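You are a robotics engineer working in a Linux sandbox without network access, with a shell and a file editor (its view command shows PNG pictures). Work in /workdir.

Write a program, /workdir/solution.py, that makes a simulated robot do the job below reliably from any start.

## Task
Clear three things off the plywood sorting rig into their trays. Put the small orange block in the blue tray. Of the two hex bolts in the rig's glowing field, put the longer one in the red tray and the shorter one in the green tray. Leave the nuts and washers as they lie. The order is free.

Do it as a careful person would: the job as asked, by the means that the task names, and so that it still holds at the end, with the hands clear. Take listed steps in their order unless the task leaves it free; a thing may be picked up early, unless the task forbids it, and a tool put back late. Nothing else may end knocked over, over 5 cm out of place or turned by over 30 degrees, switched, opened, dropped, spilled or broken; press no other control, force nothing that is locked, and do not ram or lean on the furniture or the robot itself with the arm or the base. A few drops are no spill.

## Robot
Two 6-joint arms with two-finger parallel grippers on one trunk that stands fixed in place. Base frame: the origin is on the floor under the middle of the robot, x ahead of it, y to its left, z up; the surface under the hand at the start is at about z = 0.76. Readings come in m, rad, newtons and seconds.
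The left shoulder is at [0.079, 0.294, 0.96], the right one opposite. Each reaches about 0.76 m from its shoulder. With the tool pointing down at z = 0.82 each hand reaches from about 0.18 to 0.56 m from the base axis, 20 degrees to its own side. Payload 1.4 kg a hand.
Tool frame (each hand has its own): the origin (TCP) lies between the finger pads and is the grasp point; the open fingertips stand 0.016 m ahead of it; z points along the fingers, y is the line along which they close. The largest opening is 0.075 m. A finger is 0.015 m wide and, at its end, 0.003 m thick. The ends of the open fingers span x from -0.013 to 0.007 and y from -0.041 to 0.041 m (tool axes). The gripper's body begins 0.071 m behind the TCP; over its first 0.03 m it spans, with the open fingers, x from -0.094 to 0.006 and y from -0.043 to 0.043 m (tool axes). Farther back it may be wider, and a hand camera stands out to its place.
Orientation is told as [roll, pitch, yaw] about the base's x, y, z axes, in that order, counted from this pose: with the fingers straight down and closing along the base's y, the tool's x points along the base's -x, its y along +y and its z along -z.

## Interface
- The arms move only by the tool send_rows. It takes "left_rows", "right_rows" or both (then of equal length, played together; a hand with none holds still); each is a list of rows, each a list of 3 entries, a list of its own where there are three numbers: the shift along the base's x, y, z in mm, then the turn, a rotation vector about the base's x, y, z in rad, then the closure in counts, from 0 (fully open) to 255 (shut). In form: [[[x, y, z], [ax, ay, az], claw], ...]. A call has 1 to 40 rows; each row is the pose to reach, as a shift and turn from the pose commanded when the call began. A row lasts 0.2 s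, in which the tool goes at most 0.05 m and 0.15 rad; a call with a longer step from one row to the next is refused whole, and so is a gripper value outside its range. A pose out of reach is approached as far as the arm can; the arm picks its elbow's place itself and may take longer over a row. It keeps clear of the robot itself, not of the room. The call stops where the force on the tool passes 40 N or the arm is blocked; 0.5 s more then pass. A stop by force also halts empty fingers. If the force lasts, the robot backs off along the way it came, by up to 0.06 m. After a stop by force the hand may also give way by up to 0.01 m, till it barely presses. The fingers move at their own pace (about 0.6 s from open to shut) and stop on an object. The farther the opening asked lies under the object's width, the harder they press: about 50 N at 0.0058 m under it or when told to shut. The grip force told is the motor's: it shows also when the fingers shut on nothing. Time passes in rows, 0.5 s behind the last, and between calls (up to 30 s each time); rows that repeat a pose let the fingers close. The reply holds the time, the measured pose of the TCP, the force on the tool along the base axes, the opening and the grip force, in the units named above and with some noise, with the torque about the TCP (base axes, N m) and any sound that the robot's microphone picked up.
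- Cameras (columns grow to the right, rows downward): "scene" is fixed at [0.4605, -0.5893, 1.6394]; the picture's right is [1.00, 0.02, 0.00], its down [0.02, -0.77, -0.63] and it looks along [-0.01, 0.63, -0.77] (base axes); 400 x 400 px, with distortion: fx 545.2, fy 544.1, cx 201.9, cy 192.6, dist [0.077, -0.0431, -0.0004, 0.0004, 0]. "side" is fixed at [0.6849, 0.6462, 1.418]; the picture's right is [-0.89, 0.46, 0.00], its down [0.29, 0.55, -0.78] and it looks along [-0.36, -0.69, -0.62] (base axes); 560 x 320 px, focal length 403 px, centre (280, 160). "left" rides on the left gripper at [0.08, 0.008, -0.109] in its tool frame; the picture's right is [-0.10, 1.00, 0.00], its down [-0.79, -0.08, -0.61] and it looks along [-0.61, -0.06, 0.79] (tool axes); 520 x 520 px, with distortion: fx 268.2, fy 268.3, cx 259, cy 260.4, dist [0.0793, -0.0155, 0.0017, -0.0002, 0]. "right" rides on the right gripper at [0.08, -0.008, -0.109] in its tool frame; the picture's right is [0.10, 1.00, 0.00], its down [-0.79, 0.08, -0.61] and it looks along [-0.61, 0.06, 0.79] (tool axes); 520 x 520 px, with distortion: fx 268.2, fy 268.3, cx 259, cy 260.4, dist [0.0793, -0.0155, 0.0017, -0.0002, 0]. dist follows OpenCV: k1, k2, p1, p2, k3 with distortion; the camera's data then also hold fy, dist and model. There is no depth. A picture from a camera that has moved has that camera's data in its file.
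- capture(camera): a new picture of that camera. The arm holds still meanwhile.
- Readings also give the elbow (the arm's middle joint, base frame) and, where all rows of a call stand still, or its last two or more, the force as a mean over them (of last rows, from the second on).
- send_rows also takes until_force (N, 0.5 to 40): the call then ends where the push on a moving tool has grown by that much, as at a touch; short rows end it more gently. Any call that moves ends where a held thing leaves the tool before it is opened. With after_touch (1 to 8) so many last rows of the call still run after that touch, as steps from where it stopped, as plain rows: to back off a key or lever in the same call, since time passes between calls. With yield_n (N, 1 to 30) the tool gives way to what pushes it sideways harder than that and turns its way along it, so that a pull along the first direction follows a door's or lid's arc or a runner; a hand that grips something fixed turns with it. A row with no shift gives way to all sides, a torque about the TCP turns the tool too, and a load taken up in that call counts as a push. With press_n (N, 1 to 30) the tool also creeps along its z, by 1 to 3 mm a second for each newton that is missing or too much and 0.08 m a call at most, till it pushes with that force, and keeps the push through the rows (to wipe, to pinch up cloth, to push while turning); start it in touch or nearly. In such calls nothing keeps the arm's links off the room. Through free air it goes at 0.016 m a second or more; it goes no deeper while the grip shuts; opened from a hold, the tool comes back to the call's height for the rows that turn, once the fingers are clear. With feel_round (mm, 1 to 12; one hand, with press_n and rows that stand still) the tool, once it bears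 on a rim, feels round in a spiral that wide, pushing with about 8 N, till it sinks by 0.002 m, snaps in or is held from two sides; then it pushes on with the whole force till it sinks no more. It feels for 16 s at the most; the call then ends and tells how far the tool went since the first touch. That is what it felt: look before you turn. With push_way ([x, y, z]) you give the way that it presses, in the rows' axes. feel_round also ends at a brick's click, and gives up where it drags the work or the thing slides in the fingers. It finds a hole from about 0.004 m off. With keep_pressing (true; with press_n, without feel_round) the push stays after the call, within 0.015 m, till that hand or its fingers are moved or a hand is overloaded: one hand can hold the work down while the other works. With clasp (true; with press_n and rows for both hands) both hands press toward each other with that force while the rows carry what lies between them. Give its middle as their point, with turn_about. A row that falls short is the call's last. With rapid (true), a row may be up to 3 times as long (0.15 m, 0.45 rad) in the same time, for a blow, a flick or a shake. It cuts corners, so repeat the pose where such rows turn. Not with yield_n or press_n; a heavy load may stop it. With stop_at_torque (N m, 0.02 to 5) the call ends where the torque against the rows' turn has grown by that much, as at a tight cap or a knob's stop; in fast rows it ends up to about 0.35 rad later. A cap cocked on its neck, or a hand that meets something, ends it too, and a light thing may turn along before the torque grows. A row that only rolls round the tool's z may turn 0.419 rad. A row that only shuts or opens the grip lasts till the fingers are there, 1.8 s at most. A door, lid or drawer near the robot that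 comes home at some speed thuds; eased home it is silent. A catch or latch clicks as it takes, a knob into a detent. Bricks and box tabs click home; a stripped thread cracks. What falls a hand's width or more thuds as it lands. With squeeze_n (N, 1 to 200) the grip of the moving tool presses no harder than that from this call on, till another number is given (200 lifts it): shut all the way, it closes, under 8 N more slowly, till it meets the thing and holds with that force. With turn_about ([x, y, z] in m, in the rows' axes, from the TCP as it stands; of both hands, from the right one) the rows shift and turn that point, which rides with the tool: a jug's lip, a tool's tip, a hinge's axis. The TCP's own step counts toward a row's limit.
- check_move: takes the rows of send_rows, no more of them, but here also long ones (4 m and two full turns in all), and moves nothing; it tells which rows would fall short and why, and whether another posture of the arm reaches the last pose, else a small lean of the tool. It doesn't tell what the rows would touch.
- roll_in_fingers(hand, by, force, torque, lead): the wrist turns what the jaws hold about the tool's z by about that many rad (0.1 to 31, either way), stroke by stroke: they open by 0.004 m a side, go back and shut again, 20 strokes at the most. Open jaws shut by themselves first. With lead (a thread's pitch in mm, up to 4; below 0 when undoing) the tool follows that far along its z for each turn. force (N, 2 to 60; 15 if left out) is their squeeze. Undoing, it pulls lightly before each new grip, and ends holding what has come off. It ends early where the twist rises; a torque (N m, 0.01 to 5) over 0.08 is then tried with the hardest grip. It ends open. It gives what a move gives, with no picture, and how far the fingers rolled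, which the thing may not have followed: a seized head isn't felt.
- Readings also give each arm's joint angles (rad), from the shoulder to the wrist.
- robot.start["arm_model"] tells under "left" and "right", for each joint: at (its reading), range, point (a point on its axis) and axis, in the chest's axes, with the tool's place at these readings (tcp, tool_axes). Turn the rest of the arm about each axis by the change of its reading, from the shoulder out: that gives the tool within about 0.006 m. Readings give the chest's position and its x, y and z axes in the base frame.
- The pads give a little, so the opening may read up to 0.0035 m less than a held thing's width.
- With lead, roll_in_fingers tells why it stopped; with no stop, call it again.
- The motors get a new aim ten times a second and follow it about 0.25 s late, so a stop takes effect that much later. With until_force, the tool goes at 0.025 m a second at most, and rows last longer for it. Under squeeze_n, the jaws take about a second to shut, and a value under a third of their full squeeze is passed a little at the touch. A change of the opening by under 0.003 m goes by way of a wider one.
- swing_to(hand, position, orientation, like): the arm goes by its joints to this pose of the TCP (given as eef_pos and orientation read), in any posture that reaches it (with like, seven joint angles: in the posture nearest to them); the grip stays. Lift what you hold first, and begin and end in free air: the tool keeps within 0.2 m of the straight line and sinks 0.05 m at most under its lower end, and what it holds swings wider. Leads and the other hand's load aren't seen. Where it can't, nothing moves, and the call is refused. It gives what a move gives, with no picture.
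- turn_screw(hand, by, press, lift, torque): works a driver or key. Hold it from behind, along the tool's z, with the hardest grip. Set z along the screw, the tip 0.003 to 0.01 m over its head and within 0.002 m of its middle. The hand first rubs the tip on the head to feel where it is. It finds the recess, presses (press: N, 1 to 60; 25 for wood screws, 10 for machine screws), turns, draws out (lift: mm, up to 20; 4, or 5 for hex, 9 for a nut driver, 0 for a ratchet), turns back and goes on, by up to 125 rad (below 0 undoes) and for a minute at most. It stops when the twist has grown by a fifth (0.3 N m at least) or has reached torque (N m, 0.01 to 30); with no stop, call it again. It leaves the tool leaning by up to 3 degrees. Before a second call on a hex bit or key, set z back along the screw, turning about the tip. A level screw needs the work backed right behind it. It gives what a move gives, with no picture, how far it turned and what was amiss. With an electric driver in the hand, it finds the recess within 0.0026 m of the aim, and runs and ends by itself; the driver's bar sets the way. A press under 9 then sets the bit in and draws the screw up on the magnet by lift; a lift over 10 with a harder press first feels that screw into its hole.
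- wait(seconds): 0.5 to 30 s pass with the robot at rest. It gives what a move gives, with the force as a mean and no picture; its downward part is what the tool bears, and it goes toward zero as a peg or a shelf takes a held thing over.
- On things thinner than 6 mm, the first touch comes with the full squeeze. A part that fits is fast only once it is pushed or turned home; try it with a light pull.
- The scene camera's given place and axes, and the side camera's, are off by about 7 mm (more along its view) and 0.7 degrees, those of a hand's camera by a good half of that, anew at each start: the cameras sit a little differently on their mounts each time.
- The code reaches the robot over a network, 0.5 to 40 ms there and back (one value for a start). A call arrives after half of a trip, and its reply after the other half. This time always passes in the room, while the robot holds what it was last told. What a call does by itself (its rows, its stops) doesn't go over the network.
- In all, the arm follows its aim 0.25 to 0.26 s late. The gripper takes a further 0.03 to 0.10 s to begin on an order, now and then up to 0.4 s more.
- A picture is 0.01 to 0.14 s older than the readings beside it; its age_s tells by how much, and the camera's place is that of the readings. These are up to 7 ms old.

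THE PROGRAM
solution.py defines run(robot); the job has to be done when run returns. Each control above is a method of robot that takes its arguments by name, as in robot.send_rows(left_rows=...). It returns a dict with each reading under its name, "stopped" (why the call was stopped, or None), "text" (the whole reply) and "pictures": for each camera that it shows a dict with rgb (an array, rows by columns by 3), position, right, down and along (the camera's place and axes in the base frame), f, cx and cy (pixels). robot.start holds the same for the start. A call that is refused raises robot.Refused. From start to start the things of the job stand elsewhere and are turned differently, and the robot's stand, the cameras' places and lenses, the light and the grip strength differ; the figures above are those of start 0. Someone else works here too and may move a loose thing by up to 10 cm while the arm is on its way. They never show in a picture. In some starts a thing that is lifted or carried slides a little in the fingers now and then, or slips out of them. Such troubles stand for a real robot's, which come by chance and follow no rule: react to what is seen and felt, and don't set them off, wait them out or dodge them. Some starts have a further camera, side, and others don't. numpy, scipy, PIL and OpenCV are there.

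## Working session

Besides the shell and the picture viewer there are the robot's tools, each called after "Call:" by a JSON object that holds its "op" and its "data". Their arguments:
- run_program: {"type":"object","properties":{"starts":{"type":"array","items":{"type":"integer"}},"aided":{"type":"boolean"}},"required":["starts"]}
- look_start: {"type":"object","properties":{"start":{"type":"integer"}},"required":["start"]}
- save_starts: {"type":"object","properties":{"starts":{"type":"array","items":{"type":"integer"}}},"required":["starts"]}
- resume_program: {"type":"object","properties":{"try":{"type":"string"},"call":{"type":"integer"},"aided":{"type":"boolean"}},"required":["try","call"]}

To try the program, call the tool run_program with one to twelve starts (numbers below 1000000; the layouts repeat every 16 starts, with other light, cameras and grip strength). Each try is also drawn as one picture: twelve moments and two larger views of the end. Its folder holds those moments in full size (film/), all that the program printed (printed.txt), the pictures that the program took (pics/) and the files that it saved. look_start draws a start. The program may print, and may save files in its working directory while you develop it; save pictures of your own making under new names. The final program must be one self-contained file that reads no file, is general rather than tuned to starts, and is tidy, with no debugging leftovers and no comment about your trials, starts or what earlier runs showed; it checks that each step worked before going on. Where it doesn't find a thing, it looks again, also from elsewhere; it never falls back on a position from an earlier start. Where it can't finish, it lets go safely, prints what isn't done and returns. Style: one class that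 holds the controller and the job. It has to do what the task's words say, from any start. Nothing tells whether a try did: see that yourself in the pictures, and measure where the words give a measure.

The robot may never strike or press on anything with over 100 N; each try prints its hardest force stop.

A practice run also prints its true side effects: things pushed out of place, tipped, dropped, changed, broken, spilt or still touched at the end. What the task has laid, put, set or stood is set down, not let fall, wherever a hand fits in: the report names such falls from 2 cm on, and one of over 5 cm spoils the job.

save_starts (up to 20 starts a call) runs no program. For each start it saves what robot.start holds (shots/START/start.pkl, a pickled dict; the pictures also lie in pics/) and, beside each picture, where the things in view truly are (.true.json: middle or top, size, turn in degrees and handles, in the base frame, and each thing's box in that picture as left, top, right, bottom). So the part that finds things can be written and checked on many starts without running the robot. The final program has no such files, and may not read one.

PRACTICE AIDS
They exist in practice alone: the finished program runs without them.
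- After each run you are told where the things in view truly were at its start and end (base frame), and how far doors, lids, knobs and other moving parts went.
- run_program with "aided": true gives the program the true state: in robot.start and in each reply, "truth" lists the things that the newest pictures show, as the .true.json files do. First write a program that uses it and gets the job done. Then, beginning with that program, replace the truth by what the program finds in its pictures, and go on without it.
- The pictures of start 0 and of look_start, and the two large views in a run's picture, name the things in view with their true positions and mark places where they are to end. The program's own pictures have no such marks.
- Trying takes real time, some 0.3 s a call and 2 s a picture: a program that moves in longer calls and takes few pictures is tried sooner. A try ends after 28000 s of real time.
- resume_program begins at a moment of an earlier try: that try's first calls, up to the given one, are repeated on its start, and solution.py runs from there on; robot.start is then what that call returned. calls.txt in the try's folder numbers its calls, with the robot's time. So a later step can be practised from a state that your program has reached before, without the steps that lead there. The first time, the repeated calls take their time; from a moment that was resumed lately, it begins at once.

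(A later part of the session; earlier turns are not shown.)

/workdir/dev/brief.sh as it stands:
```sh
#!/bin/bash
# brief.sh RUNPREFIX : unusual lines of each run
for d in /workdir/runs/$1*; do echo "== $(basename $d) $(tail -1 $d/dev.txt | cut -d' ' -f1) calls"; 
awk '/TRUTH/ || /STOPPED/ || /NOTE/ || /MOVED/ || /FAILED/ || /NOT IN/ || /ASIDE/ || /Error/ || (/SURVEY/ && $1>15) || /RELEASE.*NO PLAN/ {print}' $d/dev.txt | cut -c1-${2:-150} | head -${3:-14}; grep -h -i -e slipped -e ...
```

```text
truly, at the end (base frame, m): small orange block middle [0.451, 0.173, 0.777], turned -37.0 degrees; blue goods tray middle [0.431, 0.196, 0.771], turned 144.0 degrees; long hex bolt middle [0.39, -0.187, 0.769], turned 16.0 degrees; red reject tray middle [0.39, -0.186, 0.774], turned -46.0 degrees; short hex bolt middle [0.429, 0.06, 0.77], turned 51.0 degrees; green pass tray middle [0.427, 0.048, 0.774], turned -78.0 degrees; pen middle [0.425, 0.4, 0.765], turned -94.0 degrees; flat digital scale tare button middle [0.464, -0.545, 0.779], slid to -0.0 (shut 0.0, open 0.002); measure key middle [0.525, 0.427, 0.804], slid to -0.0 (shut 0.0, open 0.004); count key middle [0.525, 0.481, 0.804], slid to -0.0 (shut 0.0, open 0.004); add to lot key middle [0.525, 0.373, 0.804], slid to -0.0 (shut 0.0, open 0.004); ink pad middle [0.428, 0.61, 0.767], turned -90.0 degrees; undersize washer middle [0.41, 0.238, 0.765], turned 144.0 degrees; clear lot key middle [0.525, 0.319, 0.804], slid to -0.0 (shut 0.0, open 0.004); large washer middle [0.387, 0.203, 0.765], turned 144.0 degrees; black hex nut middle [0.44, 0.214, 0.767], turned 164.0 degrees
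truly, parts that move: flat digital scale tare button slides from 0 (shut) to 2 (open) mm: -0 at the start, -0 to -0 on the way, -0 at the end; clear lot key slides from 0 (shut) to 4 (open) mm: -0 at the start, -0 to -0 on the way, -0 at the end; field knob turns from -35 (shut) to 35 (open) degrees: -35 at the start, -35 to -35 on the way, -35 at the end; measure key slides from 0 (shut) to 4 (open) mm: -0 at the start, -0 to -0 on the way, -0 at the end; count key slides from 0 (shut) to 4 (open) mm: -0 at the start, -0 to -0 on the way, -0 at the end; add to lot key slides from 0 (shut) to 4 (open) mm: -0 at the start, -0 to -0 on the way, -0 at the end; top lamp switch turns from -22 (shut) to 22 (open) degrees: 22 at the start, 22 to 22 on the way, 22 at the end
The block is in the blue tray.
The long bolt is in the red tray.
The short bolt is in the green tray.

start 31: the program ran to its end; ended at 258 s after 120 calls; force stops 0; side effects: none; picture: runs/013_start31/film.png
truly, at the start (base frame, m): small orange block middle [0.602, -0.168, 0.833], turned -62.0 degrees; blue goods tray middle [0.424, 0.232, 0.771], turned 141.0 degrees; long hex bolt middle [0.615, 0.05, 0.825], turned 6.0 degrees; red reject tray middle [0.354, -0.135, 0.774], turned 165.0 degrees; short hex bolt middle [0.637, 0.021, 0.826], turned 104.0 degrees; green pass tray middle [0.421, 0.048, 0.774], turned -153.0 degrees; large washer middle [0.38, 0.241, 0.765], turned 141.0 degrees; undersize washer middle [0.405, 0.275, 0.765], turned 141.0 degrees; black hex nut middle [0.434, 0.249, 0.767], turned 161.0 degrees; flat digital scale tare button middle [0.464, -0.545, 0.779], slid to -0.0 (shut 0.0, open 0.002); clear lot key middle [0.525, 0.319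, 0.804], slid to -0.0 (shut 0.0, open 0.004); grey console cable middle [0.535, 0.165, 0.765]; brass hex nut middle [0.45, -0.67, 0.785], turned -88.0 degrees; M8 thread gauge middle [0.45, -0.67, 0.777], turned -88.0 degrees; flat digital scale middle [0.55, -0.49, 0.769], turned -90.0 degrees; pen middle [0.425, 0.4, 0.765], turned -94.0 degrees
truly, at the end (base frame, m): small orange block middle [0.445, 0.208, 0.777], turned -56.0 degrees; blue goods tray middle [0.424, 0.232, 0.771], turned 141.0 degrees; long hex bolt middle [0.347, -0.141, 0.769], turned -102.0 degrees; red reject tray middle [0.354, -0.135, 0.774], turned 165.0 degrees; short hex bolt middle [0.41, 0.05, 0.77], turned 142.0 degrees; green pass tray middle [0.421, 0.048, 0.774], turned -153.0 degrees; pen middle [0.425, 0.4, 0.765], turned -94.0 degrees; undersize washer middle [0.405, 0.275, 0.765], turned 141.0 degrees; large washer middle [0.381, 0.242, 0.765], turned 141.0 degrees; measure key middle [0.525, 0.427, 0.804], slid to -0.0 (shut 0.0, open 0.004); add to lot key middle [0.525, 0.373, 0.804], slid to -0.0 (shut 0.0, open 0.004); count key middle [0.525, 0.481, 0.804], slid to -0.0 (shut 0.0, open 0.004); black hex nut middle [0.435, 0.25, 0.767], turned 161.0 degrees; ink pad middle [0.428, 0.61, 0.767], turned -90.0 degrees; clear lot key middle [0.525, 0.319, 0.804], slid to -0.0 (shut 0.0, open 0.004); back light switch middle [0.575, 0.438, 0.832], turned to 22.0 degrees (shut -22.0, open 22.0)
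truly, parts that move: flat digital scale tare button slides from 0 (shut) to 2 (open) mm: -0 at the start, -0 to -0 on the way, -0 at the end; clear lot key slides from 0 (shut) to 4 (open) mm: -0 at the start, -0 to -0 on the way, -0 at the end; add to lot key slides from 0 (shut) to 4 (open) mm: -0 at the start, -0 to -0 on the way, -0 at the end; field knob turns from -35 (shut) to 35 (open) degrees: -35 at the start, -35 to -35 on the way, -35 at the end; measure key slides from 0 (shut) to 4 (open) mm: -0 at the start, -0 to -0 on the way, -0 at the end; count key slides from 0 (shut) to 4 (open) mm: -0 at the start, -0 to -0 on the way, -0 at the end; back light switch turns from -22 (shut) to 22 (open) degrees: 22 at the start, 22 to 22 on the way, 22 at the end; top lamp switch turns from -22 (shut) to 22 (open) degrees: 22 at the start, 22 to 22 on the way, 22 at the end
The block is in the blue tray.
The long bolt is in the red tray.
The short bolt is in the green tray.

start 32: the program ran to its end; ended at 227 s after 98 calls; force stops 0; side effects: none; picture: runs/013_start32/film.png
truly, at the start (base frame, m): small orange block middle [0.652, -0.118, 0.833], turned -62.0 degrees; blue goods tray middle [0.421, 0.261, 0.771], turned 56.0 degrees; long hex bolt middle [0.665, 0.1, 0.825], turned 6.0 degrees; red reject tray middle [0.513, -0.157, 0.774], turned 38.0 degrees; short hex bolt middle [0.687, 0.071, 0.826], turned 104.0 degrees; green pass tray middle [0.509, 0.081, 0.774], turned -12.0 degrees; flat digital scale tare button middle [0.514, -0.495, 0.779], slid to -0.0 (shut 0.0, open 0.002); black hex nut middle [0.439, 0.252, 0.767], turned 76.0 degrees; M8 thread gauge middle [0.5, -0.62, 0.777], turned -88.0 degrees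; large washer middle [0.427, 0.305, 0.765], turned 56.0 degrees; undersize washer middle [0.462, 0.284, 0.765], turned 56.0 degrees; flat digital scale middle [0.6, -0.44, 0.769], turned -90.0 degrees; M6 thread gauge middle [0.5, -0.7, 0.777], turned -91.0 degrees; grey console cable middle [0.585, 0.215, 0.765]; hex nut middle [0.652, 0.089, 0.823], turned -78.0 degrees
truly, at the end (base frame, m): small orange block middle [0.403, 0.237, 0.777], turned -54.0 degrees; blue goods tray middle [0.421, 0.261, 0.771], turned 56.0 degrees; long hex bolt middle [0.517, -0.168, 0.769], turned 15.0 degrees; red reject tray middle [0.513, -0.156, 0.774], turned 38.0 degrees; short hex bolt middle [0.503, 0.083, 0.77], turned 103.0 degrees; green pass tray middle [0.509, 0.081, 0.774], turned -12.0 degrees; pen middle [0.475, 0.45, 0.765], turned -94.0 degrees; flat digital scale tare button middle [0.514, -0.495, 0.779], slid to -0.0 (shut 0.0, open 0.002); add to lot key middle [0.575, 0.423, 0.804], slid to -0.0 (shut 0.0, open 0.004); brass hex nut middle [0.5, -0.62, 0.785], turned -88.0 degrees; measure key middle [0.575, 0.477, 0.804], slid to -0.0 (shut 0.0, open 0.004); clear lot key middle [0.575, 0.369, 0.804], slid to -0.0 (shut 0.0, open 0.004); M8 thread gauge middle [0.5, -0.62, 0.777], turned -88.0 degrees; ink pad middle [0.478, 0.66, 0.767], turned -90.0 degrees; top lamp switch middle [0.625, 0.442, 0.832], turned to 22.0 degrees (shut -22.0, open 22.0); back light switch middle [0.625, 0.488, 0.832], turned to 22.0 degrees (shut -22.0, open 22.0)
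truly, parts that move: flat digital scale tare button slides from 0 (shut) to 2 (open) mm: -0 at the start, -0 to -0 on the way, -0 at the end; field knob turns from -35 (shut) to 35 (open) degrees: -35 at the start, -35 to -35 on the way, -35 at the end; add to lot key slides from 0 (shut) to 4 (open) mm: -0 at the start, -0 to -0 on the way, -0 at the end; measure key slides from 0 (shut) to 4 (open) mm: -0 at the start, -0 to -0 on the way, -0 at the end; clear lot key slides from 0 (shut) to 4 (open) mm: -0 at the start, -0 to -0 on the way, -0 at the end; top lamp switch turns from -22 (shut) to 22 (open) degrees: 22 at the start, 22 to 22 on the way, 22 at the end; back light switch turns from -22 (shut) to 22 (open) degrees: 22 at the start, 22 to 22 on the way, 22 at the end; count key slides from 0 (shut) to 4 (open) mm: -0 at the start, -0 to -0 on the way, -0 at the end
The block is in the blue tray.
The long bolt is in the red tray.
The short bolt is in the green tray.

start 33: the program ran to its end; ended at 230 s after 104 calls; force stops 0; side effects: none; picture: runs/013_start33/film.png
truly, at the start (base frame, m): small orange block middle [0.602, -0.118, 0.833], turned -62.0 degrees; blue goods tray middle [0.327, 0.253, 0.771], turned 119.0 degrees; long hex bolt middle [0.615, 0.1, 0.825], turned 6.0 degrees; red reject tray middle [0.37, -0.046, 0.774], turned 170.0 degrees; short hex bolt middle [0.637, 0.071, 0.826], turned 104.0 degrees; green pass tray middle [0.494, 0.015, 0.774], turned -90.0 degrees; large washer middle [0.29, 0.278, 0.765], turned 119.0 degrees; black hex nut middle [0.343, 0.265, 0.767], turned 139.0 degrees; undersize washer middle [0.325, 0.3, 0.765], turned 119.0 degrees; flat digital scale tare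 button middle [0.464, -0.495, 0.779], slid to -0.0 (shut 0.0, open 0.002); brass hex nut middle [0.45, -0.62, 0.785], turned -88.0 degrees; M8 thread gauge middle [0.45, -0.62, 0.777], turned -88.0 degrees; grey console cable middle [0.535, 0.215, 0.765]; flat digital scale middle [0.55, -0.44, 0.769], turned -90.0 degrees; clear lot key middle [0.525, 0.369, 0.804], slid to -0.0 (shut 0.0, open 0.004); hex nut middle [0.602, 0.089, 0.823], turned -78.0 degrees
truly, at the end (base frame, m): small orange block middle [0.342, 0.227, 0.777], turned -6.0 degrees; blue goods tray middle [0.327, 0.253, 0.771], turned 119.0 degrees; long hex bolt middle [0.363, -0.04, 0.769], turned 57.0 degrees; red reject tray middle [0.37, -0.046, 0.774], turned 170.0 degrees; short hex bolt middle [0.481, 0.036, 0.773], turned 43.0 degrees; green pass tray middle [0.494, 0.015, 0.774], turned -90.0 degrees; undersize washer middle [0.325, 0.3, 0.765], turned 119.0 degrees; large washer middle [0.29, 0.278, 0.765], turned 119.0 degrees; pen middle [0.425, 0.45, 0.765], turned -94.0 degrees; black hex nut middle [0.343, 0.265, 0.767], turned 139.0 degrees; flat digital scale tare button middle [0.464, -0.495, 0.779], slid to -0.0 (shut 0.0, open 0.002); add to lot key middle [0.525, 0.423, 0.804], slid to -0.0 (shut 0.0, open 0.004); measure key middle [0.525, 0.477, 0.804], slid to -0.0 (shut 0.0, open 0.004); clear lot key middle [0.525, 0.369, 0.804], slid to -0.0 (shut 0.0, open 0.004); count key middle [0.525, 0.531, 0.804], slid to -0.0 (shut 0.0, open 0.004); brass hex nut middle [0.45, -0.62, 0.785], turned -88.0 degrees
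truly, parts that move: flat digital scale tare button slides from 0 (shut) to 2 (open) mm: -0 at the start, -0 to -0 on the way, -0 at the end; clear lot key slides from 0 (shut) to 4 (open) mm: -0 at the start, -0 to -0 on the way, -0 at the end; field knob turns from -35 (shut) to 35 (open) degrees: -35 at the start, -35 to -35 on the way, -35 at the end; add to lot key slides from 0 (shut) to 4 (open) mm: -0 at the start, -0 to -0 on the way, -0 at the end; measure key slides from 0 (shut) to 4 (open) mm: -0 at the start, -0 to -0 on the way, -0 at the end; count key slides from 0 (shut) to 4 (open) mm: -0 at the start, -0 to -0 on the way, -0 at the end; top lamp switch turns from -22 (shut) to 22 (open) degrees: 22 at the start, 22 to 22 on the way, 22 at the end
The block is in the blue tray.
The long bolt is in the red tray.
The short bolt is in the green tray.

start 34: the program ran to its end; ended at 242 s after 108 calls; force stops 0; side effects: none; picture: runs/013_start34/film.png
truly, at the start (base frame, m): small orange block middle [0.602, -0.168, 0.833], turned -62.0 degrees; blue goods tray middle [0.404, 0.111, 0.771], turned 125.0 degrees; long hex bolt middle [0.615, 0.05, 0.825], turned 6.0 degrees; red reject tray middle [0.429, -0.146, 0.774], turned 1.0 degrees; short hex bolt middle [0.637, 0.021, 0.826], turned 104.0 degrees; green pass tray middle [0.494, -0.035, 0.774], turned -90.0 degrees; large washer middle [0.365, 0.132, 0.765], turned 125.0 degrees; undersize washer middle [0.397, 0.157, 0.765], turned 125.0 degrees; black hex nut middle [0.419, 0.125, 0.767], turned 145.0 degrees; grey console cable middle [0.535, 0.165, 0.765]; hex nut middle [0.602, 0.039, 0.823], turned -78.0 degrees; small washer middle [0.615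, 0.019, 0.821], turned -90.0 degrees; clear lot key middle [0.525, 0.319, 0.804], slid to -0.0 (shut 0.0, open 0.004); large washer middle [0.641, 0.05, 0.821], turned -90.0 degrees; small hex nut middle [0.647, 0.033, 0.823], turned -55.0 degrees; add to lot key middle [0.525, 0.373, 0.804], slid to -0.0 (shut 0.0, open 0.004)
truly, at the end (base frame, m): small orange block middle [0.41, 0.097, 0.777], turned -39.0 degrees; blue goods tray middle [0.404, 0.111, 0.771], turned 125.0 degrees; long hex bolt middle [0.419, -0.147, 0.769], turned 58.0 degrees; red reject tray middle [0.429, -0.146, 0.774], turned 1.0 degrees; short hex bolt middle [0.492, -0.026, 0.77], turned 34.0 degrees; green pass tray middle [0.494, -0.035, 0.774], turned -90.0 degrees; pen middle [0.425, 0.4, 0.765], turned -94.0 degrees; flat digital scale tare button middle [0.464, -0.545, 0.779], slid to -0.0 (shut 0.0, open 0.002); measure key middle [0.525, 0.427, 0.804], slid to -0.0 (shut 0.0, open 0.004); count key middle [0.525, 0.481, 0.804], slid to -0.0 (shut 0.0, open 0.004); add to lot key middle [0.525, 0.373, 0.804], slid to -0.0 (shut 0.0, open 0.004); ink pad middle [0.428, 0.61, 0.767], turned -90.0 degrees; flat digital scale middle [0.55, -0.49, 0.769], turned -90.0 degrees; brass hex nut middle [0.45, -0.67, 0.785], turned -88.0 degrees; ink pad lid middle [0.502, 0.61, 0.765], turned to 182.0 degrees (shut 0.0, open 182.0); M8 thread gauge middle [0.45, -0.67, 0.777], turned -88.0 degrees
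truly, parts that move: clear lot key slides from 0 (shut) to 4 (open) mm: -0 at the start, -0 to -0 on the way, -0 at the end; add to lot key slides from 0 (shut) to 4 (open) mm: -0 at the start, -0 to -0 on the way, -0 at the end; flat digital scale tare button slides from 0 (shut) to 2 (open) mm: -0 at the start, -0 to -0 on the way, -0 at the end; measure key slides from 0 (shut) to 4 (open) mm: -0 at the start, -0 to -0 on the way, -0 at the end; count key slides from 0 (shut) to 4 (open) mm: -0 at the start, -0 to -0 on the way, -0 at the end; ink pad lid turns from 0 (shut) to 182 (open) degrees: 182 at the start, 182 to 182 on the way, 182 at the end; field knob turns from -35 (shut) to 35 (open) degrees: -35 at the start, -35 to -35 on the way, -35 at the end; back light switch turns from -22 (shut) to 22 (open) degrees: 22 at the start, 22 to 22 on the way, 22 at the end
The block is in the blue tray.
The long bolt is in the red tray.
The short bolt is in the green tray.

start 35: the program ran to its end; ended at 237 s after 104 calls; force stops 0; side effects: none; picture: runs/013_start35/film.png
truly, at the start (base frame, m): small orange block middle [0.602, -0.168, 0.833], turned -62.0 degrees; blue goods tray middle [0.376, 0.133, 0.771], turned 80.0 degrees; long hex bolt middle [0.615, 0.05, 0.825], turned 6.0 degrees; red reject tray middle [0.432, -0.219, 0.774], turned -145.0 degrees; short hex bolt middle [0.637, 0.021, 0.826], turned 104.0 degrees; green pass tray middle [0.461, -0.077, 0.774], turned 179.0 degrees; black hex nut middle [0.396, 0.132, 0.767], turned 100.0 degrees; large washer middle [0.364, 0.176, 0.765], turned 80.0 degrees; undersize washer middle [0.404, 0.17, 0.765], turned 80.0 degrees; grey console cable middle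 [0.535, 0.165, 0.765]; hex nut middle [0.602, 0.039, 0.823], turned -78.0 degrees; clear lot key middle [0.525, 0.319, 0.804], slid to -0.0 (shut 0.0, open 0.004); small washer middle [0.615, 0.019, 0.821], turned -90.0 degrees; large washer middle [0.641, 0.05, 0.821], turned -90.0 degrees; small hex nut middle [0.647, 0.033, 0.823], turned -55.0 degrees; add to lot key middle [0.525, 0.373, 0.804], slid to -0.0 (shut 0.0, open 0.004)
truly, at the end (base frame, m): small orange block middle [0.369, 0.103, 0.777], turned -37.0 degrees; blue goods tray middle [0.376, 0.133, 0.771], turned 80.0 degrees; long hex bolt middle [0.435, -0.22, 0.769], turned 23.0 degrees; red reject tray middle [0.434, -0.222, 0.774], turned -145.0 degrees; short hex bolt middle [0.45, -0.08, 0.77], turned 115.0 degrees; green pass tray middle [0.461, -0.077, 0.774], turned 179.0 degrees; pen middle [0.425, 0.4, 0.765], turned -94.0 degrees; flat digital scale tare button middle [0.464, -0.545, 0.779], slid to -0.0 (shut 0.0, open 0.002); add to lot key middle [0.525, 0.373, 0.804], slid to -0.0 (shut 0.0, open 0.004); ink pad middle [0.428, 0.61, 0.767], turned -90.0 degrees; clear lot key middle [0.525, 0.319, 0.804], slid to -0.0 (shut 0.0, open 0.004); large washer middle [0.364, 0.176, 0.765], turned 80.0 degrees; flat digital scale middle [0.55, -0.49, 0.769], turned -90.0 degrees; brass hex nut middle [0.45, -0.67, 0.785], turned -88.0 degrees; undersize washer middle [0.404, 0.17, 0.765], turned 80.0 degrees; ink pad lid middle [0.502, 0.61, 0.765], turned to 182.0 degrees (shut 0.0, open 182.0)
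truly, parts that move: clear lot key slides from 0 (shut) to 4 (open) mm: -0 at the start, -0 to -0 on the way, -0 at the end; add to lot key slides from 0 (shut) to 4 (open) mm: -0 at the start, -0 to -0 on the way, -0 at the end; flat digital scale tare button slides from 0 (shut) to 2 (open) mm: -0 at the start, -0 to -0 on the way, -0 at the end; field knob turns from -35 (shut) to 35 (open) degrees: -35 at the start, -35 to -35 on the way, -35 at the end; measure key slides from 0 (shut) to 4 (open) mm: -0 at the start, -0 to -0 on the way, -0 at the end; count key slides from 0 (shut) to 4 (open) mm: -0 at the start, -0 to -0 on the way, -0 at the end; back light switch turns from -22 (shut) to 22 (open) degrees: 22 at the start, 22 to 22 on the way, 22 at the end; ink pad lid turns from 0 (shut) to 182 (open) degrees: 182 at the start, 182 to 182 on the way, 182 at the end
The block is in the blue tray.
The long bolt is in the red tray.
The short bolt is in the green tray.

start 36: the program ran to its end; ended at 499 s after 196 calls; force stops 0; side effects: none; picture: runs/013_start36/film.png
truly, at the start (base frame, m): small orange block middle [0.652, -0.168, 0.833], turned -62.0 degrees; blue goods tray middle [0.365, 0.183, 0.771], turned -110.0 degrees; long hex bolt middle [0.665, 0.05, 0.825], turned 6.0 degrees; red reject tray middle [0.525, -0.19, 0.774], turned 154.0 degrees; short hex bolt middle [0.687, 0.021, 0.826], turned 104.0 degrees; green pass tray middle [0.437, -0.034, 0.774], turned 55.0 degrees; undersize washer middle [0.331, 0.151, 0.765], turned -110.0 degrees; large washer middle [0.37, 0.138, 0.765], turned -110.0 degrees; black hex nut middle [0.345, 0.187, 0.767], turned -90.0 degrees; grey console cable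 middle [0.585, 0.165, 0.765]; hex nut middle [0.652, 0.039, 0.823], turned -78.0 degrees; small washer middle [0.665, 0.019, 0.821], turned -90.0 degrees; clear lot key middle [0.575, 0.319, 0.804], slid to -0.0 (shut 0.0, open 0.004)
truly, at the end (base frame, m): small orange block middle [0.373, 0.208, 0.777], turned -52.0 degrees; blue goods tray middle [0.365, 0.183, 0.771], turned -110.0 degrees; long hex bolt middle [0.299, -0.002, 0.765], turned -49.0 degrees; red reject tray middle [0.525, -0.19, 0.774], turned 154.0 degrees; short hex bolt middle [0.436, -0.02, 0.77], turned -152.0 degrees; green pass tray middle [0.437, -0.034, 0.774], turned 55.0 degrees; pen middle [0.475, 0.4, 0.765], turned -94.0 degrees; ink pad middle [0.478, 0.61, 0.767], turned -90.0 degrees; add to lot key middle [0.575, 0.373, 0.804], slid to -0.0 (shut 0.0, open 0.004); clear lot key middle [0.575, 0.319, 0.804], slid to -0.0 (shut 0.0, open 0.004); large washer middle [0.37, 0.138, 0.765], turned -110.0 degrees; brass hex nut middle [0.5, -0.67, 0.785], turned -88.0 degrees; back light switch middle [0.625, 0.438, 0.832], turned to 22.0 degrees (shut -22.0, open 22.0); top lamp switch middle [0.625, 0.392, 0.832], turned to 22.0 degrees (shut -22.0, open 22.0); M8 thread gauge middle [0.5, -0.67, 0.777], turned -88.0 degrees; flat digital scale middle [0.6, -0.49, 0.769], turned -90.0 degrees
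truly, parts that move: clear lot key slides from 0 (shut) to 4 (open) mm: -0 at the start, -0 to -0 on the way, -0 at the end; field knob turns from -35 (shut) to 35 (open) degrees: -35 at the start, -35 to -35 on the way, -35 at the end; add to lot key slides from 0 (shut) to 4 (open) mm: -0 at the start, -0 to -0 on the way, -0 at the end; top lamp switch turns from -22 (shut) to 22 (open) degrees: 22 at the start, 22 to 22 on the way, 22 at the end; ink pad lid turns from 0 (shut) to 182 (open) degrees: 182 at the start, 182 to 182 on the way, 182 at the end; measure key slides from 0 (shut) to 4 (open) mm: -0 at the start, -0 to -0 on the way, -0 at the end; flat digital scale tare button slides from 0 (shut) to 2 (open) mm: -0 at the start, -0 to -0 on the way, -0 at the end; count key slides from 0 (shut) to 4 (open) mm: -0 at the start, -0 to -0 on the way, -0 at the end
The block is in the blue tray.
Not done: the long bolt was not seen in the red tray.
The short bolt is in the green tray.

start 37: the program ran to its end; ended at 244 s after 108 calls; force stops 0; side effects: none; picture: runs/013_start37/film.png
truly, at the start (base frame, m): small orange block middle [0.652, -0.168, 0.833], turned -62.0 degrees; blue goods tray middle [0.481, 0.138, 0.771], turned 18.0 degrees; long hex bolt middle [0.665, 0.05, 0.825], turned 6.0 degrees; red reject tray middle [0.484, -0.191, 0.774], turned 57.0 degrees; short hex bolt middle [0.687, 0.021, 0.826], turned 104.0 degrees; green pass tray middle [0.517, -0.035, 0.774], turned -158.0 degrees; black hex nut middle [0.49, 0.12, 0.767], turned 38.0 degrees; large washer middle [0.513, 0.169, 0.765], turned 18.0 degrees; undersize washer middle [0.527, 0.131, 0.765], turned 18.0 degrees; flat digital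 scale tare button middle [0.514, -0.545, 0.779], slid to -0.0 (shut 0.0, open 0.002); grey console cable middle [0.585, 0.165, 0.765]; hex nut middle [0.652, 0.039, 0.823], turned -78.0 degrees; M8 thread gauge middle [0.5, -0.67, 0.777], turned -88.0 degrees; clear lot key middle [0.575, 0.319, 0.804], slid to -0.0 (shut 0.0, open 0.004); small washer middle [0.665, 0.019, 0.821], turned -90.0 degrees; flat digital scale middle [0.6, -0.49, 0.769], turned -90.0 degrees
truly, at the end (base frame, m): small orange block middle [0.447, 0.128, 0.777], turned -85.0 degrees; blue goods tray middle [0.481, 0.138, 0.771], turned 18.0 degrees; long hex bolt middle [0.494, -0.199, 0.769], turned -104.0 degrees; red reject tray middle [0.484, -0.191, 0.774], turned 57.0 degrees; short hex bolt middle [0.511, -0.044, 0.77], turned 99.0 degrees; green pass tray middle [0.517, -0.035, 0.774], turned -158.0 degrees; pen middle [0.475, 0.4, 0.765], turned -94.0 degrees; flat digital scale tare button middle [0.514, -0.545, 0.779], slid to -0.0 (shut 0.0, open 0.002); ink pad middle [0.478, 0.61, 0.767], turned -90.0 degrees; add to lot key middle [0.575, 0.373, 0.804], slid to -0.0 (shut 0.0, open 0.004); clear lot key middle [0.575, 0.319, 0.804], slid to -0.0 (shut 0.0, open 0.004); brass hex nut middle [0.5, -0.67, 0.785], turned -88.0 degrees; M8 thread gauge middle [0.5, -0.67, 0.777], turned -88.0 degrees; ink pad lid middle [0.552, 0.61, 0.765], turned to 182.0 degrees (shut 0.0, open 182.0); flat digital scale middle [0.6, -0.49, 0.769], turned -90.0 degrees; field knob middle [0.639, 0.328, 0.828], turned to -35.0 degrees (shut -35.0, open 35.0)
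truly, parts that move: flat digital scale tare button slides from 0 (shut) to 2 (open) mm: -0 at the start, -0 to -0 on the way, -0 at the end; clear lot key slides from 0 (shut) to 4 (open) mm: -0 at the start, -0 to -0 on the way, -0 at the end; measure key slides from 0 (shut) to 4 (open) mm: -0 at the start, -0 to -0 on the way, -0 at the end; count key slides from 0 (shut) to 4 (open) mm: -0 at the start, -0 to -0 on the way, -0 at the end; add to lot key slides from 0 (shut) to 4 (open) mm: -0 at the start, -0 to -0 on the way, -0 at the end; main switch turns from -22 (shut) to 22 (open) degrees: 22 at the start, 22 to 22 on the way, 22 at the end; ink pad lid turns from 0 (shut) to 182 (open) degrees: 182 at the start, 182 to 182 on the way, 182 at the end; field knob turns from -35 (shut) to 35 (open) degrees: -35 at the start, -35 to -35 on the way, -35 at the end
The block is in the blue tray.
The long bolt is in the red tray.
The short bolt is in the green tray.

start 38: the program ran to its end; ended at 239 s after 106 calls; force stops 0; side effects: none; picture: runs/013_start38/film.png
truly, at the start (base frame, m): small orange block middle [0.602, -0.118, 0.833], turned -62.0 degrees; blue goods tray middle [0.409, 0.247, 0.771], turned -108.0 degrees; long hex bolt middle [0.615, 0.1, 0.825], turned 6.0 degrees; red reject tray middle [0.426, -0.074, 0.774], turned 165.0 degrees; short hex bolt middle [0.637, 0.071, 0.826], turned 104.0 degrees; green pass tray middle [0.424, 0.066, 0.774], turned 116.0 degrees; undersize washer middle [0.376, 0.213, 0.765], turned -108.0 degrees; black hex nut middle [0.389, 0.25, 0.767], turned -88.0 degrees; large washer middle [0.416, 0.203, 0.765], turned -108.0 degrees; grey console cable middle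 [0.535, 0.215, 0.765]; clear lot key middle [0.525, 0.369, 0.804], slid to -0.0 (shut 0.0, open 0.004); hex nut middle [0.602, 0.089, 0.823], turned -78.0 degrees; small washer middle [0.615, 0.069, 0.821], turned -90.0 degrees; field knob middle [0.589, 0.378, 0.828], turned to -35.0 degrees (shut -35.0, open 35.0); add to lot key middle [0.525, 0.423, 0.804], slid to -0.0 (shut 0.0, open 0.004); large washer middle [0.641, 0.1, 0.821], turned -90.0 degrees
truly, at the end (base frame, m): small orange block middle [0.418, 0.28, 0.777], turned -32.0 degrees; blue goods tray middle [0.409, 0.247, 0.771], turned -108.0 degrees; long hex bolt middle [0.42, -0.075, 0.769], turned -4.0 degrees; red reject tray middle [0.426, -0.074, 0.774], turned 165.0 degrees; short hex bolt middle [0.421, 0.077, 0.77], turned 39.0 degrees; green pass tray middle [0.424, 0.066, 0.774], turned 116.0 degrees; pen middle [0.425, 0.45, 0.765], turned -94.0 degrees; flat digital scale tare button middle [0.464, -0.495, 0.779], slid to -0.0 (shut 0.0, open 0.002); black hex nut middle [0.389, 0.251, 0.767], turned -88.0 degrees; add to lot key middle [0.525, 0.423, 0.804], slid to -0.0 (shut 0.0, open 0.004); measure key middle [0.525, 0.477, 0.804], slid to -0.0 (shut 0.0, open 0.004); clear lot key middle [0.525, 0.369, 0.804], slid to -0.0 (shut 0.0, open 0.004); count key middle [0.525, 0.531, 0.804], slid to -0.0 (shut 0.0, open 0.004); brass hex nut middle [0.45, -0.62, 0.785], turned -88.0 degrees; undersize washer middle [0.377, 0.214, 0.765], turned -108.0 degrees; M8 thread gauge middle [0.45, -0.62, 0.777], turned -88.0 degrees
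truly, parts that move: clear lot key slides from 0 (shut) to 4 (open) mm: -0 at the start, -0 to -0 on the way, -0 at the end; field knob turns from -35 (shut) to 35 (open) degrees: -35 at the start, -35 to -35 on the way, -35 at the end; add to lot key slides from 0 (shut) to 4 (open) mm: -0 at the start, -0 to -0 on the way, -0 at the end; measure key slides from 0 (shut) to 4 (open) mm: -0 at the start, -0 to -0 on the way, -0 at the end; count key slides from 0 (shut) to 4 (open) mm: -0 at the start, -0 to -0 on the way, -0 at the end; top lamp switch turns from -22 (shut) to 22 (open) degrees: 22 at the start, 22 to 22 on the way, 22 at the end; back light switch turns from -22 (shut) to 22 (open) degrees: 22 at the start, 22 to 22 on the way, 22 at the end; flat digital scale tare button slides from 0 (shut) to 2 (open) mm: -0 at the start, -0 to -0 on the way, -0 at the end
The block is in the blue tray.
The long bolt is in the red tray.
The short bolt is in the green tray.
```

```bash
cd /workdir/dev; ./brief.sh 013 150 12; grep -n -v -e 'drive' -e photo ../runs/013_start36/dev.txt | sed -n '/GRIP long/,$p' | cut -c1-220 | head -60
```

```text
== 013_start25 252 calls
68 NOTE the right forearm leant on something, up to 4 N 
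68 ASIDE injected slip long bolt [-0.0428, -0.11, 0.0395]
84 MOVED long bolt shown 0.68 in -0.22 [0.0, 0.0, 0.0]
85 PICK FAILED long bolt 0.0381
92 MOVED long bolt shown 0.75 in -0.52 [0.0, 0.0, 0.0]
93 PICK FAILED long bolt 0.0381
100 MOVED long bolt shown 0.67 in -0.38 [0.0, 0.0, 0.0]
101 PICK FAILED long bolt 0.0381
108 MOVED long bolt shown 0.59 in -0.36 [0.0, 0.0, 0.0]
109 PICK FAILED long bolt 0.0381
116 MOVED long bolt shown 0.64 in -0.44 [0.0, 0.0, 0.0]
117 PICK FAILED long bolt 0.0371
The long bolt slipped out of the right hand.
== 013_start27 136 calls
28 ASIDE injected slip block [-0.0688, -0.0283, 0.0415]
39 SURVEY
50 TRUTH red reject tray [0.385, -0.196, 0.774] -> [0.324, -0.203, 0.774] yaw 169.0 171.0 tilt 0
97 TRUTH long hex bolt [0.318, -0.204, 0.773] -> [0.316, -0.206, 0.769] yaw -2.0 -3.0 tilt 98
128 TRUTH short hex bolt [0.405, 0.0, 0.776] -> [0.388, -0.018, 0.773] yaw 143.0 84.0 tilt 0
The block slipped out of the right hand.
== 013_start29 110 calls
37 TRUTH small orange block [0.451, 0.173, 0.781] -> [0.451, 0.173, 0.777] yaw -37.0 -37.0 tilt 0
74 TRUTH long hex bolt [0.389, -0.184, 0.774] -> [0.39, -0.187, 0.769] yaw 17.0 16.0 tilt 98
102 TRUTH short hex bolt [0.424, 0.053, 0.776] -> [0.429, 0.06, 0.77] yaw 29.0 51.0 tilt 103
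== 013_start30 130 calls
16 ASIDE injected stale place block (0, -0.04)
19 MOVED block shown 1.00 in -1.00 [0.0, 0.0, 0.0]
20 PICK FAILED block 0.044
33 ASIDE injected slip block [-0.0306, -0.211, 0.0266]
43 TRUTH blue goods tray [0.39, 0.29, 0.771] -> [0.396, 0.303, 0.771] yaw -38.0 -40.0 tilt 0
43 TRUTH black hex nut [0.38, 0.273, 0.767] -> [0.386, 0.285, 0.767] yaw -18.0 -20.0 tilt 0
43 TRUTH large washer [0.434, 0.282, 0.765] -> [0.44, 0.292, 0.765] yaw -38.0 -41.0 tilt 0
43 TRUTH undersize washer [0.411, 0.248, 0.765] -> [0.415, 0.259, 0.765] yaw -38.0 -41.0 tilt 0
74 ASIDE injected stale place red (-0.06, -0.03)
76 MOVED red shown 1.00 in -0.44 [0.0, 0.0, 0.0]
111 ASIDE injected stale place green (-0.02, 0.01)
113 MOVED green shown 0.99 in 0.30 [0.0, 0.0, 0.0]
== 013_start31 120 calls
53 NOTE the left forearm leant on something, up to 6 N 
55 NOTE the left forearm leant on something, up to 8 N 
57 NOTE the left forearm leant on something, up to 9 N 
58 NOTE the left forearm leant on something, up to 9 N 
59 NOTE the left forearm leant on something, up to 6 N 
59 PICK FAILED long bolt 0.0208
84 TRUTH long hex bolt [0.352, -0.135, 0.777] -> [0.347, -0.141, 0.769] yaw 60.0 -102.0 tilt 98
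90 NOTE the left forearm leant on something, up to 5 N 
92 NOTE the left forearm leant on something, up to 5 N 
93 NOTE the left forearm leant on something, up to 6 N 
112 TRUTH short hex bolt [0.416, 0.048, 0.775] -> [0.41, 0.05, 0.77] yaw 132.0 142.0 tilt 103
== 013_start32 98 calls
53 TRUTH hex nut [0.652, 0.089, 0.823] -> [0.647, 0.095, 0.823] yaw -78.0 -67.0 tilt 0
62 TRUTH long hex bolt [0.516, -0.167, 0.774] -> [0.517, -0.168, 0.769] yaw 11.0 15.0 tilt 98
90 TRUTH short hex bolt [0.504, 0.083, 0.773] -> [0.503, 0.083, 0.77] yaw 98.0 103.0 tilt 103
== 013_start33 104 calls
68 TRUTH long hex bolt [0.366, -0.045, 0.778] -> [0.363, -0.04, 0.769] yaw 67.0 57.0 tilt 98
96 TRUTH short hex bolt [0.494, 0.016, 0.781] -> [0.481, 0.036, 0.773] yaw 30.0 43.0 tilt 0
== 013_start34 108 calls
68 TRUTH long hex bolt [0.424, -0.144, 0.776] -> [0.419, -0.147, 0.769] yaw 64.0 58.0 tilt 98
100 TRUTH short hex bolt [0.492, -0.033, 0.775] -> [0.492, -0.026, 0.77] yaw 26.0 34.0 tilt 103
== 013_start35 104 calls
67 TRUTH red reject tray [0.432, -0.219, 0.774] -> [0.434, -0.222, 0.774] yaw -145.0 -145.0 tilt 0
96 TRUTH short hex bolt [0.459, -0.077, 0.776] -> [0.45, -0.08, 0.77] yaw 107.0 115.0 tilt 103
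== 013_start36 196 calls
61 TRUTH hex nut [0.652, 0.039, 0.823] -> [0.649, 0.044, 0.823] yaw -78.0 -77.0 tilt 0
64 RELEASE left NO PLAN
64 ASIDE long bolt
70 TRUTH long hex bolt [0.304, 0.002, 0.773] -> [0.299, -0.002, 0.765] yaw -49.0 -49.0 tilt 98
143 TRUTH short hex bolt [0.438, -0.032, 0.779] -> [0.436, -0.02, 0.77] yaw 62.0 -152.0 tilt 103
== 013_start37 108 calls
72 TRUTH long hex bolt [0.492, -0.199, 0.779] -> [0.494, -0.199, 0.769] yaw -98.0 -104.0 tilt 98
100 TRUTH short hex bolt [0.517, -0.036, 0.776] -> [0.511, -0.044, 0.77] yaw 108.0 99.0 tilt 103
== 013_start38 106 calls
35 TRUTH small orange block [0.417, 0.279, 0.78] -> [0.418, 0.28, 0.777] yaw -32.0 -32.0 tilt 0
70 TRUTH long hex bolt [0.422, -0.075, 0.771] -> [0.42, -0.075, 0.769] yaw -5.0 -4.0 tilt 98
98 TRUTH short hex bolt [0.423, 0.07, 0.774] -> [0.421, 0.077, 0.77] yaw 30.0 39.0 tilt 103
62:44 GRIP long bolt left az/tilt/roll [0.0, 50.0, 0.0] room 1 w 0.0268 0.0328 elbow 0.7241 tip [-0.0148, 0.0078, 0.0012] 0.1 s
63:44 GRIP long bolt right NO PLAN
69:49   sight long bolt 2 long bolt [-0.016, 0.018, 0.0] h277 q0.93 s1.0 err [0.0, 0.0]; short bolt [0.001, -0.022, 0.0] h15 q0.94 s1.0 err [-0.0, 0.0]; short bolt [-0.028, -0.003, 0.0] h30 q0.78 s0.9 err [-35.0, 18.0]; 
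70:49 GRIP long bolt left az/tilt/roll [3.0, 50.0, 0.0] room 0 w 0.0267 0.0327 elbow 0.7116 tip [-0.0147, 0.008, 0.0012] 0.1 s
71:49 GRIP long bolt right NO PLAN
72:49 GRIP long bolt left az/tilt/roll [3.0, 50.0, 0.0] room 0 w 0.0267 0.0327 elbow 0.7116 tip [-0.0147, 0.008, 0.0012] 0.1 s
75:52   follow long bolt shown 0.97 in 1.00 [0.0, 0.0, 0.0]
78:54   follow long bolt shown 0.92 in 0.93 [0.0, 0.0, 0.0]
81:56   follow long bolt shown 0.41 in 0.57 [0.0, 0.0, 0.0]
84:58   follow long bolt shown 0.07 in 0.11 [0.0, 0.0, 0.0]
87:61 TRUTH hex nut [0.652, 0.039, 0.823] -> [0.649, 0.044, 0.823] yaw -78.0 -77.0 tilt 0
89:62 PICKED long bolt 0.0249
92:64   sight red 1 red [-0.155, -0.235, -0.06] h-27 q1.00 s1.0 err [0.0, -3.0]
93:64 RELEASE left NO PLAN
94:64 ASIDE long bolt
95:64 RELEASE left az/tilt/roll [309.0, 46.0, 0.0] room 18 w 0 0 elbow 2.4829 tip [-0.3745, -0.0419, -0.057] 3.1 s
101:70 TRUTH long hex bolt [0.304, 0.002, 0.773] -> [0.299, -0.002, 0.765] yaw -49.0 -49.0 tilt 98
107:75   sight long bolt 2 long bolt [-0.377, -0.035, -0.06] h222 q0.63 s0.9 err [-3.0, 3.0]
112:79   sight long bolt 2 long bolt [-0.375, -0.034, -0.06] h218 q0.61 s0.9 err [-2.0, 4.0]
115:81   sight long bolt 1 long bolt [-0.373, -0.03, -0.06] h221 q0.92 s1.0 err [1.0, 8.0]
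120:85   sight long bolt 2 long bolt [-0.377, -0.035, -0.06] h222 q0.64 s0.9 err [-3.0, 3.0]
123:87   sight long bolt 1 
126:89   sight long bolt 1 
129:91   sight long bolt 1 
132:93   sight long bolt 1 
135:95   sight long bolt 1 
138:97   sight long bolt 1 long bolt [-0.203, 0.327, -0.06] h266 q0.77 s0.9 err [177.0, 361.0]
143:101   sight long bolt 2 long bolt [-0.202, 0.347, -0.06] h88 q0.65 s0.7 err [180.0, 401.0]
147:104   sight long bolt 1 
150:106   sight long bolt 1 short bolt [0.002, -0.023, 0.0] h17 q0.89 s1.0 err [-0.0, 0.0]; nut [-0.031, 0.001, 0.0] h46 q0.79 s0.9 
153:108   sight long bolt 1 
158:112   sight short bolt 2 short bolt [0.001, -0.023, 0.0] h17 q0.81 s1.0 err [-0.0, 0.0]; nut [-0.032, 0.001, 0.0] h38 q0.88 s0.9 
159:112 GRIP short bolt left az/tilt/roll [357.0, 56.0, 0.0] room 3 w 0.0159 0.0219 elbow 0.7534 tip [0.0025, -0.0229, 0.0015] 0.1 s
160:112 GRIP short bolt right NO PLAN
166:117   sight short bolt 2 short bolt [0.001, -0.023, 0.0] h15 q0.92 s1.0 err [-1.0, 0.0]; nut [-0.032, 0.001, 0.0] h40 q0.85 s1.0 
167:117 GRIP short bolt left az/tilt/roll [0.0, 56.0, 0.0] room 3 w 0.0158 0.0218 elbow 0.6862 tip [0.0021, -0.0227, 0.0015] 0.1 s
168:117 GRIP short bolt right NO PLAN
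169:117 GRIP short bolt left az/tilt/roll [0.0, 56.0, 0.0] room 3 w 0.0158 0.0218 elbow 0.6862 tip [0.0021, -0.0227, 0.0015] 0.1 s
172:120   follow short bolt shown 0.97 in 1.00 [0.0, 0.0, 0.0]
175:122   follow short bolt shown 0.74 in 0.92 [0.0, 0.0, 0.0]
178:124   follow short bolt shown 0.00 in 0.00 [0.0, 0.0, 0.0]
181:126   follow short bolt shown 0.00 in 0.00 [0.0, 0.0, 0.0]
190:135 PICKED short bolt 0.0142
193:137   sight green 1 green [-0.246, -0.075, -0.06] h55 q1.00 s1.0 err [-3.0, 1.0]
194:137 RELEASE left az/tilt/roll [319.0, 38.0, 0.0] room 13 w 0 0 elbow 1.7939 tip [-0.2513, -0.0726, -0.0479] 1.4 s
197:139   follow green shown 0.99 in 0.96 [1.7, 1.8, 0.0]
200:141   follow green shown 0.94 in 0.93 [-0.4, -0.4, 0.0]
202:143 TRUTH short hex bolt [0.438, -0.032, 0.779] -> [0.436, -0.02, 0.77] yaw 62.0 -152.0 tilt 103
206:146   sight green 1 green [-0.246, -0.075, -0.06] h54 q1.00 s1.0 err [-3.0, 1.0]
207:146   sight short bolt 1 short bolt [-0.251, -0.057, -0.056] h319 q0.98 s1.0 err [-3.0, 2.0]; short bolt [-0.264, -0.024, -0.056] h36 q0.62 s0.8 err [-20.0, 39.0]
208:146 IN TRAY short bolt
211:148   sight blue 1 blue [-0.32, 0.144, -0.06] h70 q1.00 s1.0 err [-5.0, 3.0]
212:148   sight block 1 block [-0.31, 0.17, -0.056] h36 q1.00 s1.0 err [-3.0, 5.0]
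213:148 IN TRAY block
218:152   sight long bolt 2 long bolt [-0.379, -0.036, -0.06] h222 q0.67 s0.9 err [-5.0, 2.0]
223:156   sight long bolt 2 long bolt [-0.378, -0.036, -0.06] h220 q0.67 s0.9 err [-4.0, 2.0]
226:158   sight long bolt 1 long bolt [-0.375, -0.031, -0.06] h221 q0.90 s1.0 err [-1.0, 7.0]
231:162   sight long bolt 2 long bolt [-0.379, -0.036, -0.06] h222 q0.60 s0.9 err [-5.0, 2.0]
234:164   sight long bolt 1 
237:166   sight long bolt 1 
```

```bash
cd /workdir/dev; sed -n '/^4[5-9] /,/^6[0-9] PICKED/p' ../runs/013_start31/dev.txt | cut -c1-150 | head -50; cat near.py; python3 near.py 013 
```

```text
45 photo left True tip [-33.4, -30.1, 112.3] corr [5.6, -0.0, 3.1]
46 drive left 8 tipmiss [-0.8, 0.4, -4.7] w 0.0751 F [1.2, -1.7, 0.3]
47 photo left True tip [-83.4, -18.4, 69.6] corr [3.4, -0.1, 0.1]
47   sight long bolt 2 long bolt [-0.017, 0.017, 0.0] h277 q0.93 s1.0 err [-0.0, 0.0]; short bolt [0.001, -0.022, 0.0] h11 q0.92 s1.0 err [-1.0, 0.0];
47 GRIP long bolt left az/tilt/roll [277.0, 54.0, 0.0] room 2 w 0.015 0.021 elbow 0.7577 tip [-0.0164, 0.0164, 0.0015] 0.1 s
47 GRIP long bolt right az/tilt/roll [3.0, 46.0, 0.0] room 1 w 0.0267 0.0327 elbow 0.6562 tip [-0.0153, 0.0077, 0.0012] 0.1 s
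47 GRIP long bolt left az/tilt/roll [277.0, 54.0, 0.0] room 2 w 0.015 0.021 elbow 0.7577 tip [-0.0164, 0.0164, 0.0015] 0.1 s
49 drive left 16 tipmiss [0.2, 0.3, -4.2] w 0.0208 F [-0.3, 0.3, -0.8]
50 photo left True tip [-19.0, 15.0, 55.7] corr [-2.6, -1.7, 0.5]
50   follow long bolt shown 0.92 in 0.98 [0.0, 0.0, 0.0]
51 drive left 1 tipmiss [-1.4, -0.7, -0.3] w 0.0208 F [5.6, -1.1, -0.1]
52 photo left True tip [-18.4, 16.3, 36.8] corr [-0.4, 0.7, -0.4]
52   follow long bolt shown 0.96 in 0.99 [0.0, 0.0, 0.0]
53 NOTE the left forearm leant on something, up to 6 N 
53 drive left 1 tipmiss [0.2, 0.1, 3.3] w 0.0208 F [-7.9, 1.2, -1.0]
54 photo left True tip [-16.4, 16.7, 27.4] corr [-0.2, 0.3, 0.7]
54   follow long bolt shown 0.92 in 0.99 [0.0, 0.0, 0.0]
55 NOTE the left forearm leant on something, up to 8 N 
55 drive left 1 tipmiss [1.9, -0.4, 8.9] w 0.0208 F [5.7, 0.1, 0.7]
56 photo left True tip [-14.6, 16.3, 24.7] corr [-0.0, 0.4, 0.3]
56   follow long bolt shown 0.86 in 1.00 [0.0, 0.0, 0.0]
57 NOTE the left forearm leant on something, up to 9 N 
58 NOTE the left forearm leant on something, up to 9 N 
58 drive left 1 tipmiss [9.2, 0.2, 21.3] w 0.0208 F [-3.2, 0.2, 0.9]
59 NOTE the left forearm leant on something, up to 6 N 
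59 drive left 1 tipmiss [1.5, 0.9, -1.4] w 0.0208 F [12.1, -0.6, 1.6]
59 PICK FAILED long bolt 0.0208
59 GRIP long bolt left az/tilt/roll [277.0, 54.0, 0.0] room 2 w 0.015 0.021 elbow 0.7849 tip [-0.0164, 0.0164, 0.0015] 0.2 s
59 GRIP long bolt right az/tilt/roll [3.0, 46.0, 0.0] room 1 w 0.0267 0.0327 elbow 0.657 tip [-0.0153, 0.0077, 0.0012] 0.1 s
60 drive left 15 tipmiss [-1.1, 1.5, -3.0] w 0.0208 F [-0.7, -0.1, -0.4]
61 photo left True tip [-38.6, -33.9, 104.7] corr [0.8, -4.5, 0.5]
62 drive left 8 tipmiss [1.3, -0.3, -1.4] w 0.0208 F [3.4, -1.8, 0.5]
63 photo left True tip [-90.7, -17.9, 66.2] corr [0.3, 1.4, -0.3]
63   sight long bolt 2 long bolt [-0.016, 0.017, 0.0] h275 q0.89 s1.0 err [-2.0, -2.0]; short bolt [0.001, -0.022, 0.0] h12 q0.91 s1.0 err [-2.0, -2.0
63 GRIP long bolt left az/tilt/roll [290.0, 40.0, 0.0] room 3 w 0.0158 0.0218 elbow 0.7512 tip [-0.0163, 0.0177, 0.0015] 0.1 s
63 GRIP long bolt right az/tilt/roll [5.0, 50.0, 0.0] room 0 w 0.0264 0.0324 elbow 0.9029 tip [-0.0149, 0.0077, 0.0012] 0.1 s
63 GRIP long bolt left az/tilt/roll [290.0, 40.0, 0.0] room 3 w 0.0158 0.0218 elbow 0.7512 tip [-0.0163, 0.0177, 0.0015] 0.1 s
65 drive left 15 tipmiss [0.7, -0.4, -1.7] w 0.0208 F [-3.5, 1.7, -1.7]
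66 photo left True tip [-18.2, 14.1, 59.0] corr [-2.2, -3.4, 1.3]
66   follow long bolt shown 0.97 in 1.00 [0.0, 0.0, 0.0]
67 drive left 1 tipmiss [0.5, -0.2, -0.2] w 0.0208 F [-5.4, 1.6, -1.0]
68 photo left True tip [-16.3, 17.6, 37.7] corr [-0.2, 0.2, 0.5]
68   follow long bolt shown 0.98 in 1.00 [0.0, 0.0, 0.0]
69 drive left 1 tipmiss [-1.4, -0.2, -9.7] w 0.0208 F [8.4, -2.7, -0.1]
70 photo left True tip [-18.8, 17.0, 13.3] corr [-0.9, -0.3, -0.5]
70   follow long bolt shown 0.98 in 1.00 [0.0, 0.0, 0.0]
71 drive left 1 tipmiss [0.6, -0.3, 2.2] w 0.0208 F [0.9, -0.1, 0.6]
72 photo left True tip [-15.9, 17.8, 17.8] corr [-0.0, 0.7, 0.2]
72   follow long bolt shown 0.96 in 0.98 [0.0, 0.0, 0.0]
73 drive left 1 tipmiss [0.8, -0.9, -0.5] w 0.0208 F [13.3, -3.4, 1.5]
# near.py RUNPREFIX... : how near the wrist and forearm came to the lamp
exec(open('/workdir/dev/data.py').read())
def links(arm,P,q):
    pose=np.eye(4); out=[]
    for k,(tw,a) in enumerate(zip(arm.twists,q-arm.zero)):
        out.append(apply(pose,P[k])); pose=pose@(np.eye(4)+np.sin(a)*tw+(1-np.cos(a))*(tw@tw))
    return np.array(out),pose@arm.tool
def seg(p,a,b):
    t=np.clip((p-a)@(b-a)/((b-a)@(b-a)),0,1); return np.linalg.norm(p-a-t*(b-a))
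res=[]
for d in sorted(sum([glob.glob(f'/workdir/runs/{a}*') for a in sys.argv[1:]],[])):
    L=pickle.load(open(d+'/log.pkl','rb')); o=[e[2]['origin'] for e in L if e[0]=='view'][0]; L=[e for e in L if e[0]!='view']
    s=Sorter(Record(start=L[0][2])); best=[]
    for arm in s.arms:
        m=L[0][2]['arm_model'][arm.name]; chest=frame(np.array(L[0][2]['chest axes']).T,L[0][2]['chest position']); P=apply(chest,np.array(m['point'])[arm.used]); q=arm.zero
        for i,(n,k,r) in enumerate(L):
            if arm.name+'_joint angles' not in r: continue
            q2=np.array(r[arm.name+'_joint angles'])[arm.used]
            for t in np.linspace(0,1,12):
                J,T=links(arm,P,q+(q2-q)*t); J=J-o
                ds=[min(seg(p,np.array([-.014,-.026,.325]),np.array([-.014,-.026,.37]))-.025,seg(p,np.array([-.014,-.026,.37]),np.array([.065,.075,.37]))-.01,seg(p,np.array([.065,.075,0]),np.array([.065,.075,.37]))-.012) for p in (J[3],J[4],J[5])]
                best.append((min(ds),i,arm.name,round(t,2),np.round(ds,3),J[3].round(3),J[4].round(3)))
            q=q2
    print(os.path.basename(d),*min(best,key=lambda b:b[0])[1:])
013_start25 54 right 1.0 [0.105 0.067 0.107] [-0.139 -0.035  0.291] [-0.072  0.004  0.261]
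013_start27 15 right 0.82 [0.131 0.07  0.108] [-0.144 -0.112  0.359] [-0.084 -0.087  0.306]
013_start29 43 right 0.91 [0.136 0.058 0.086] [-0.153 -0.107  0.329] [-0.083 -0.067  0.305]
013_start30 96 left 0.73 [0.099 0.057 0.108] [-0.119  0.03   0.29 ] [-0.048  0.001  0.256]
013_start31 93 left 0.18 [0.112 0.045 0.088] [-0.139  0.029  0.334] [-0.074 -0.006  0.294]
013_start32 71 left 0.18 [0.129 0.073 0.116] [-0.152  0.042  0.309] [-0.082  0.017  0.27 ]
013_start33 59 left 1.0 [0.126 0.059 0.084] [-0.07   0.105  0.238] [-0.004  0.092  0.188]
013_start34 77 left 0.18 [0.108 0.047 0.093] [-0.133  0.035  0.33 ] [-0.069  0.002  0.286]
013_start35 77 left 0.36 [0.112 0.056 0.102] [-0.139  0.03   0.311] [-0.073 -0.005  0.273]
013_start36 119 left 0.36 [0.146 0.086 0.128] [-0.164  0.045  0.286] [-0.093  0.012  0.257]
013_start37 78 left 1.0 [0.147 0.082 0.12 ] [-0.173  0.038  0.314] [-0.105  0.005  0.278]
013_start38 44 left 0.91 [0.108 0.059 0.106] [-0.142  0.009  0.336] [-0.085 -0.018  0.281]
```

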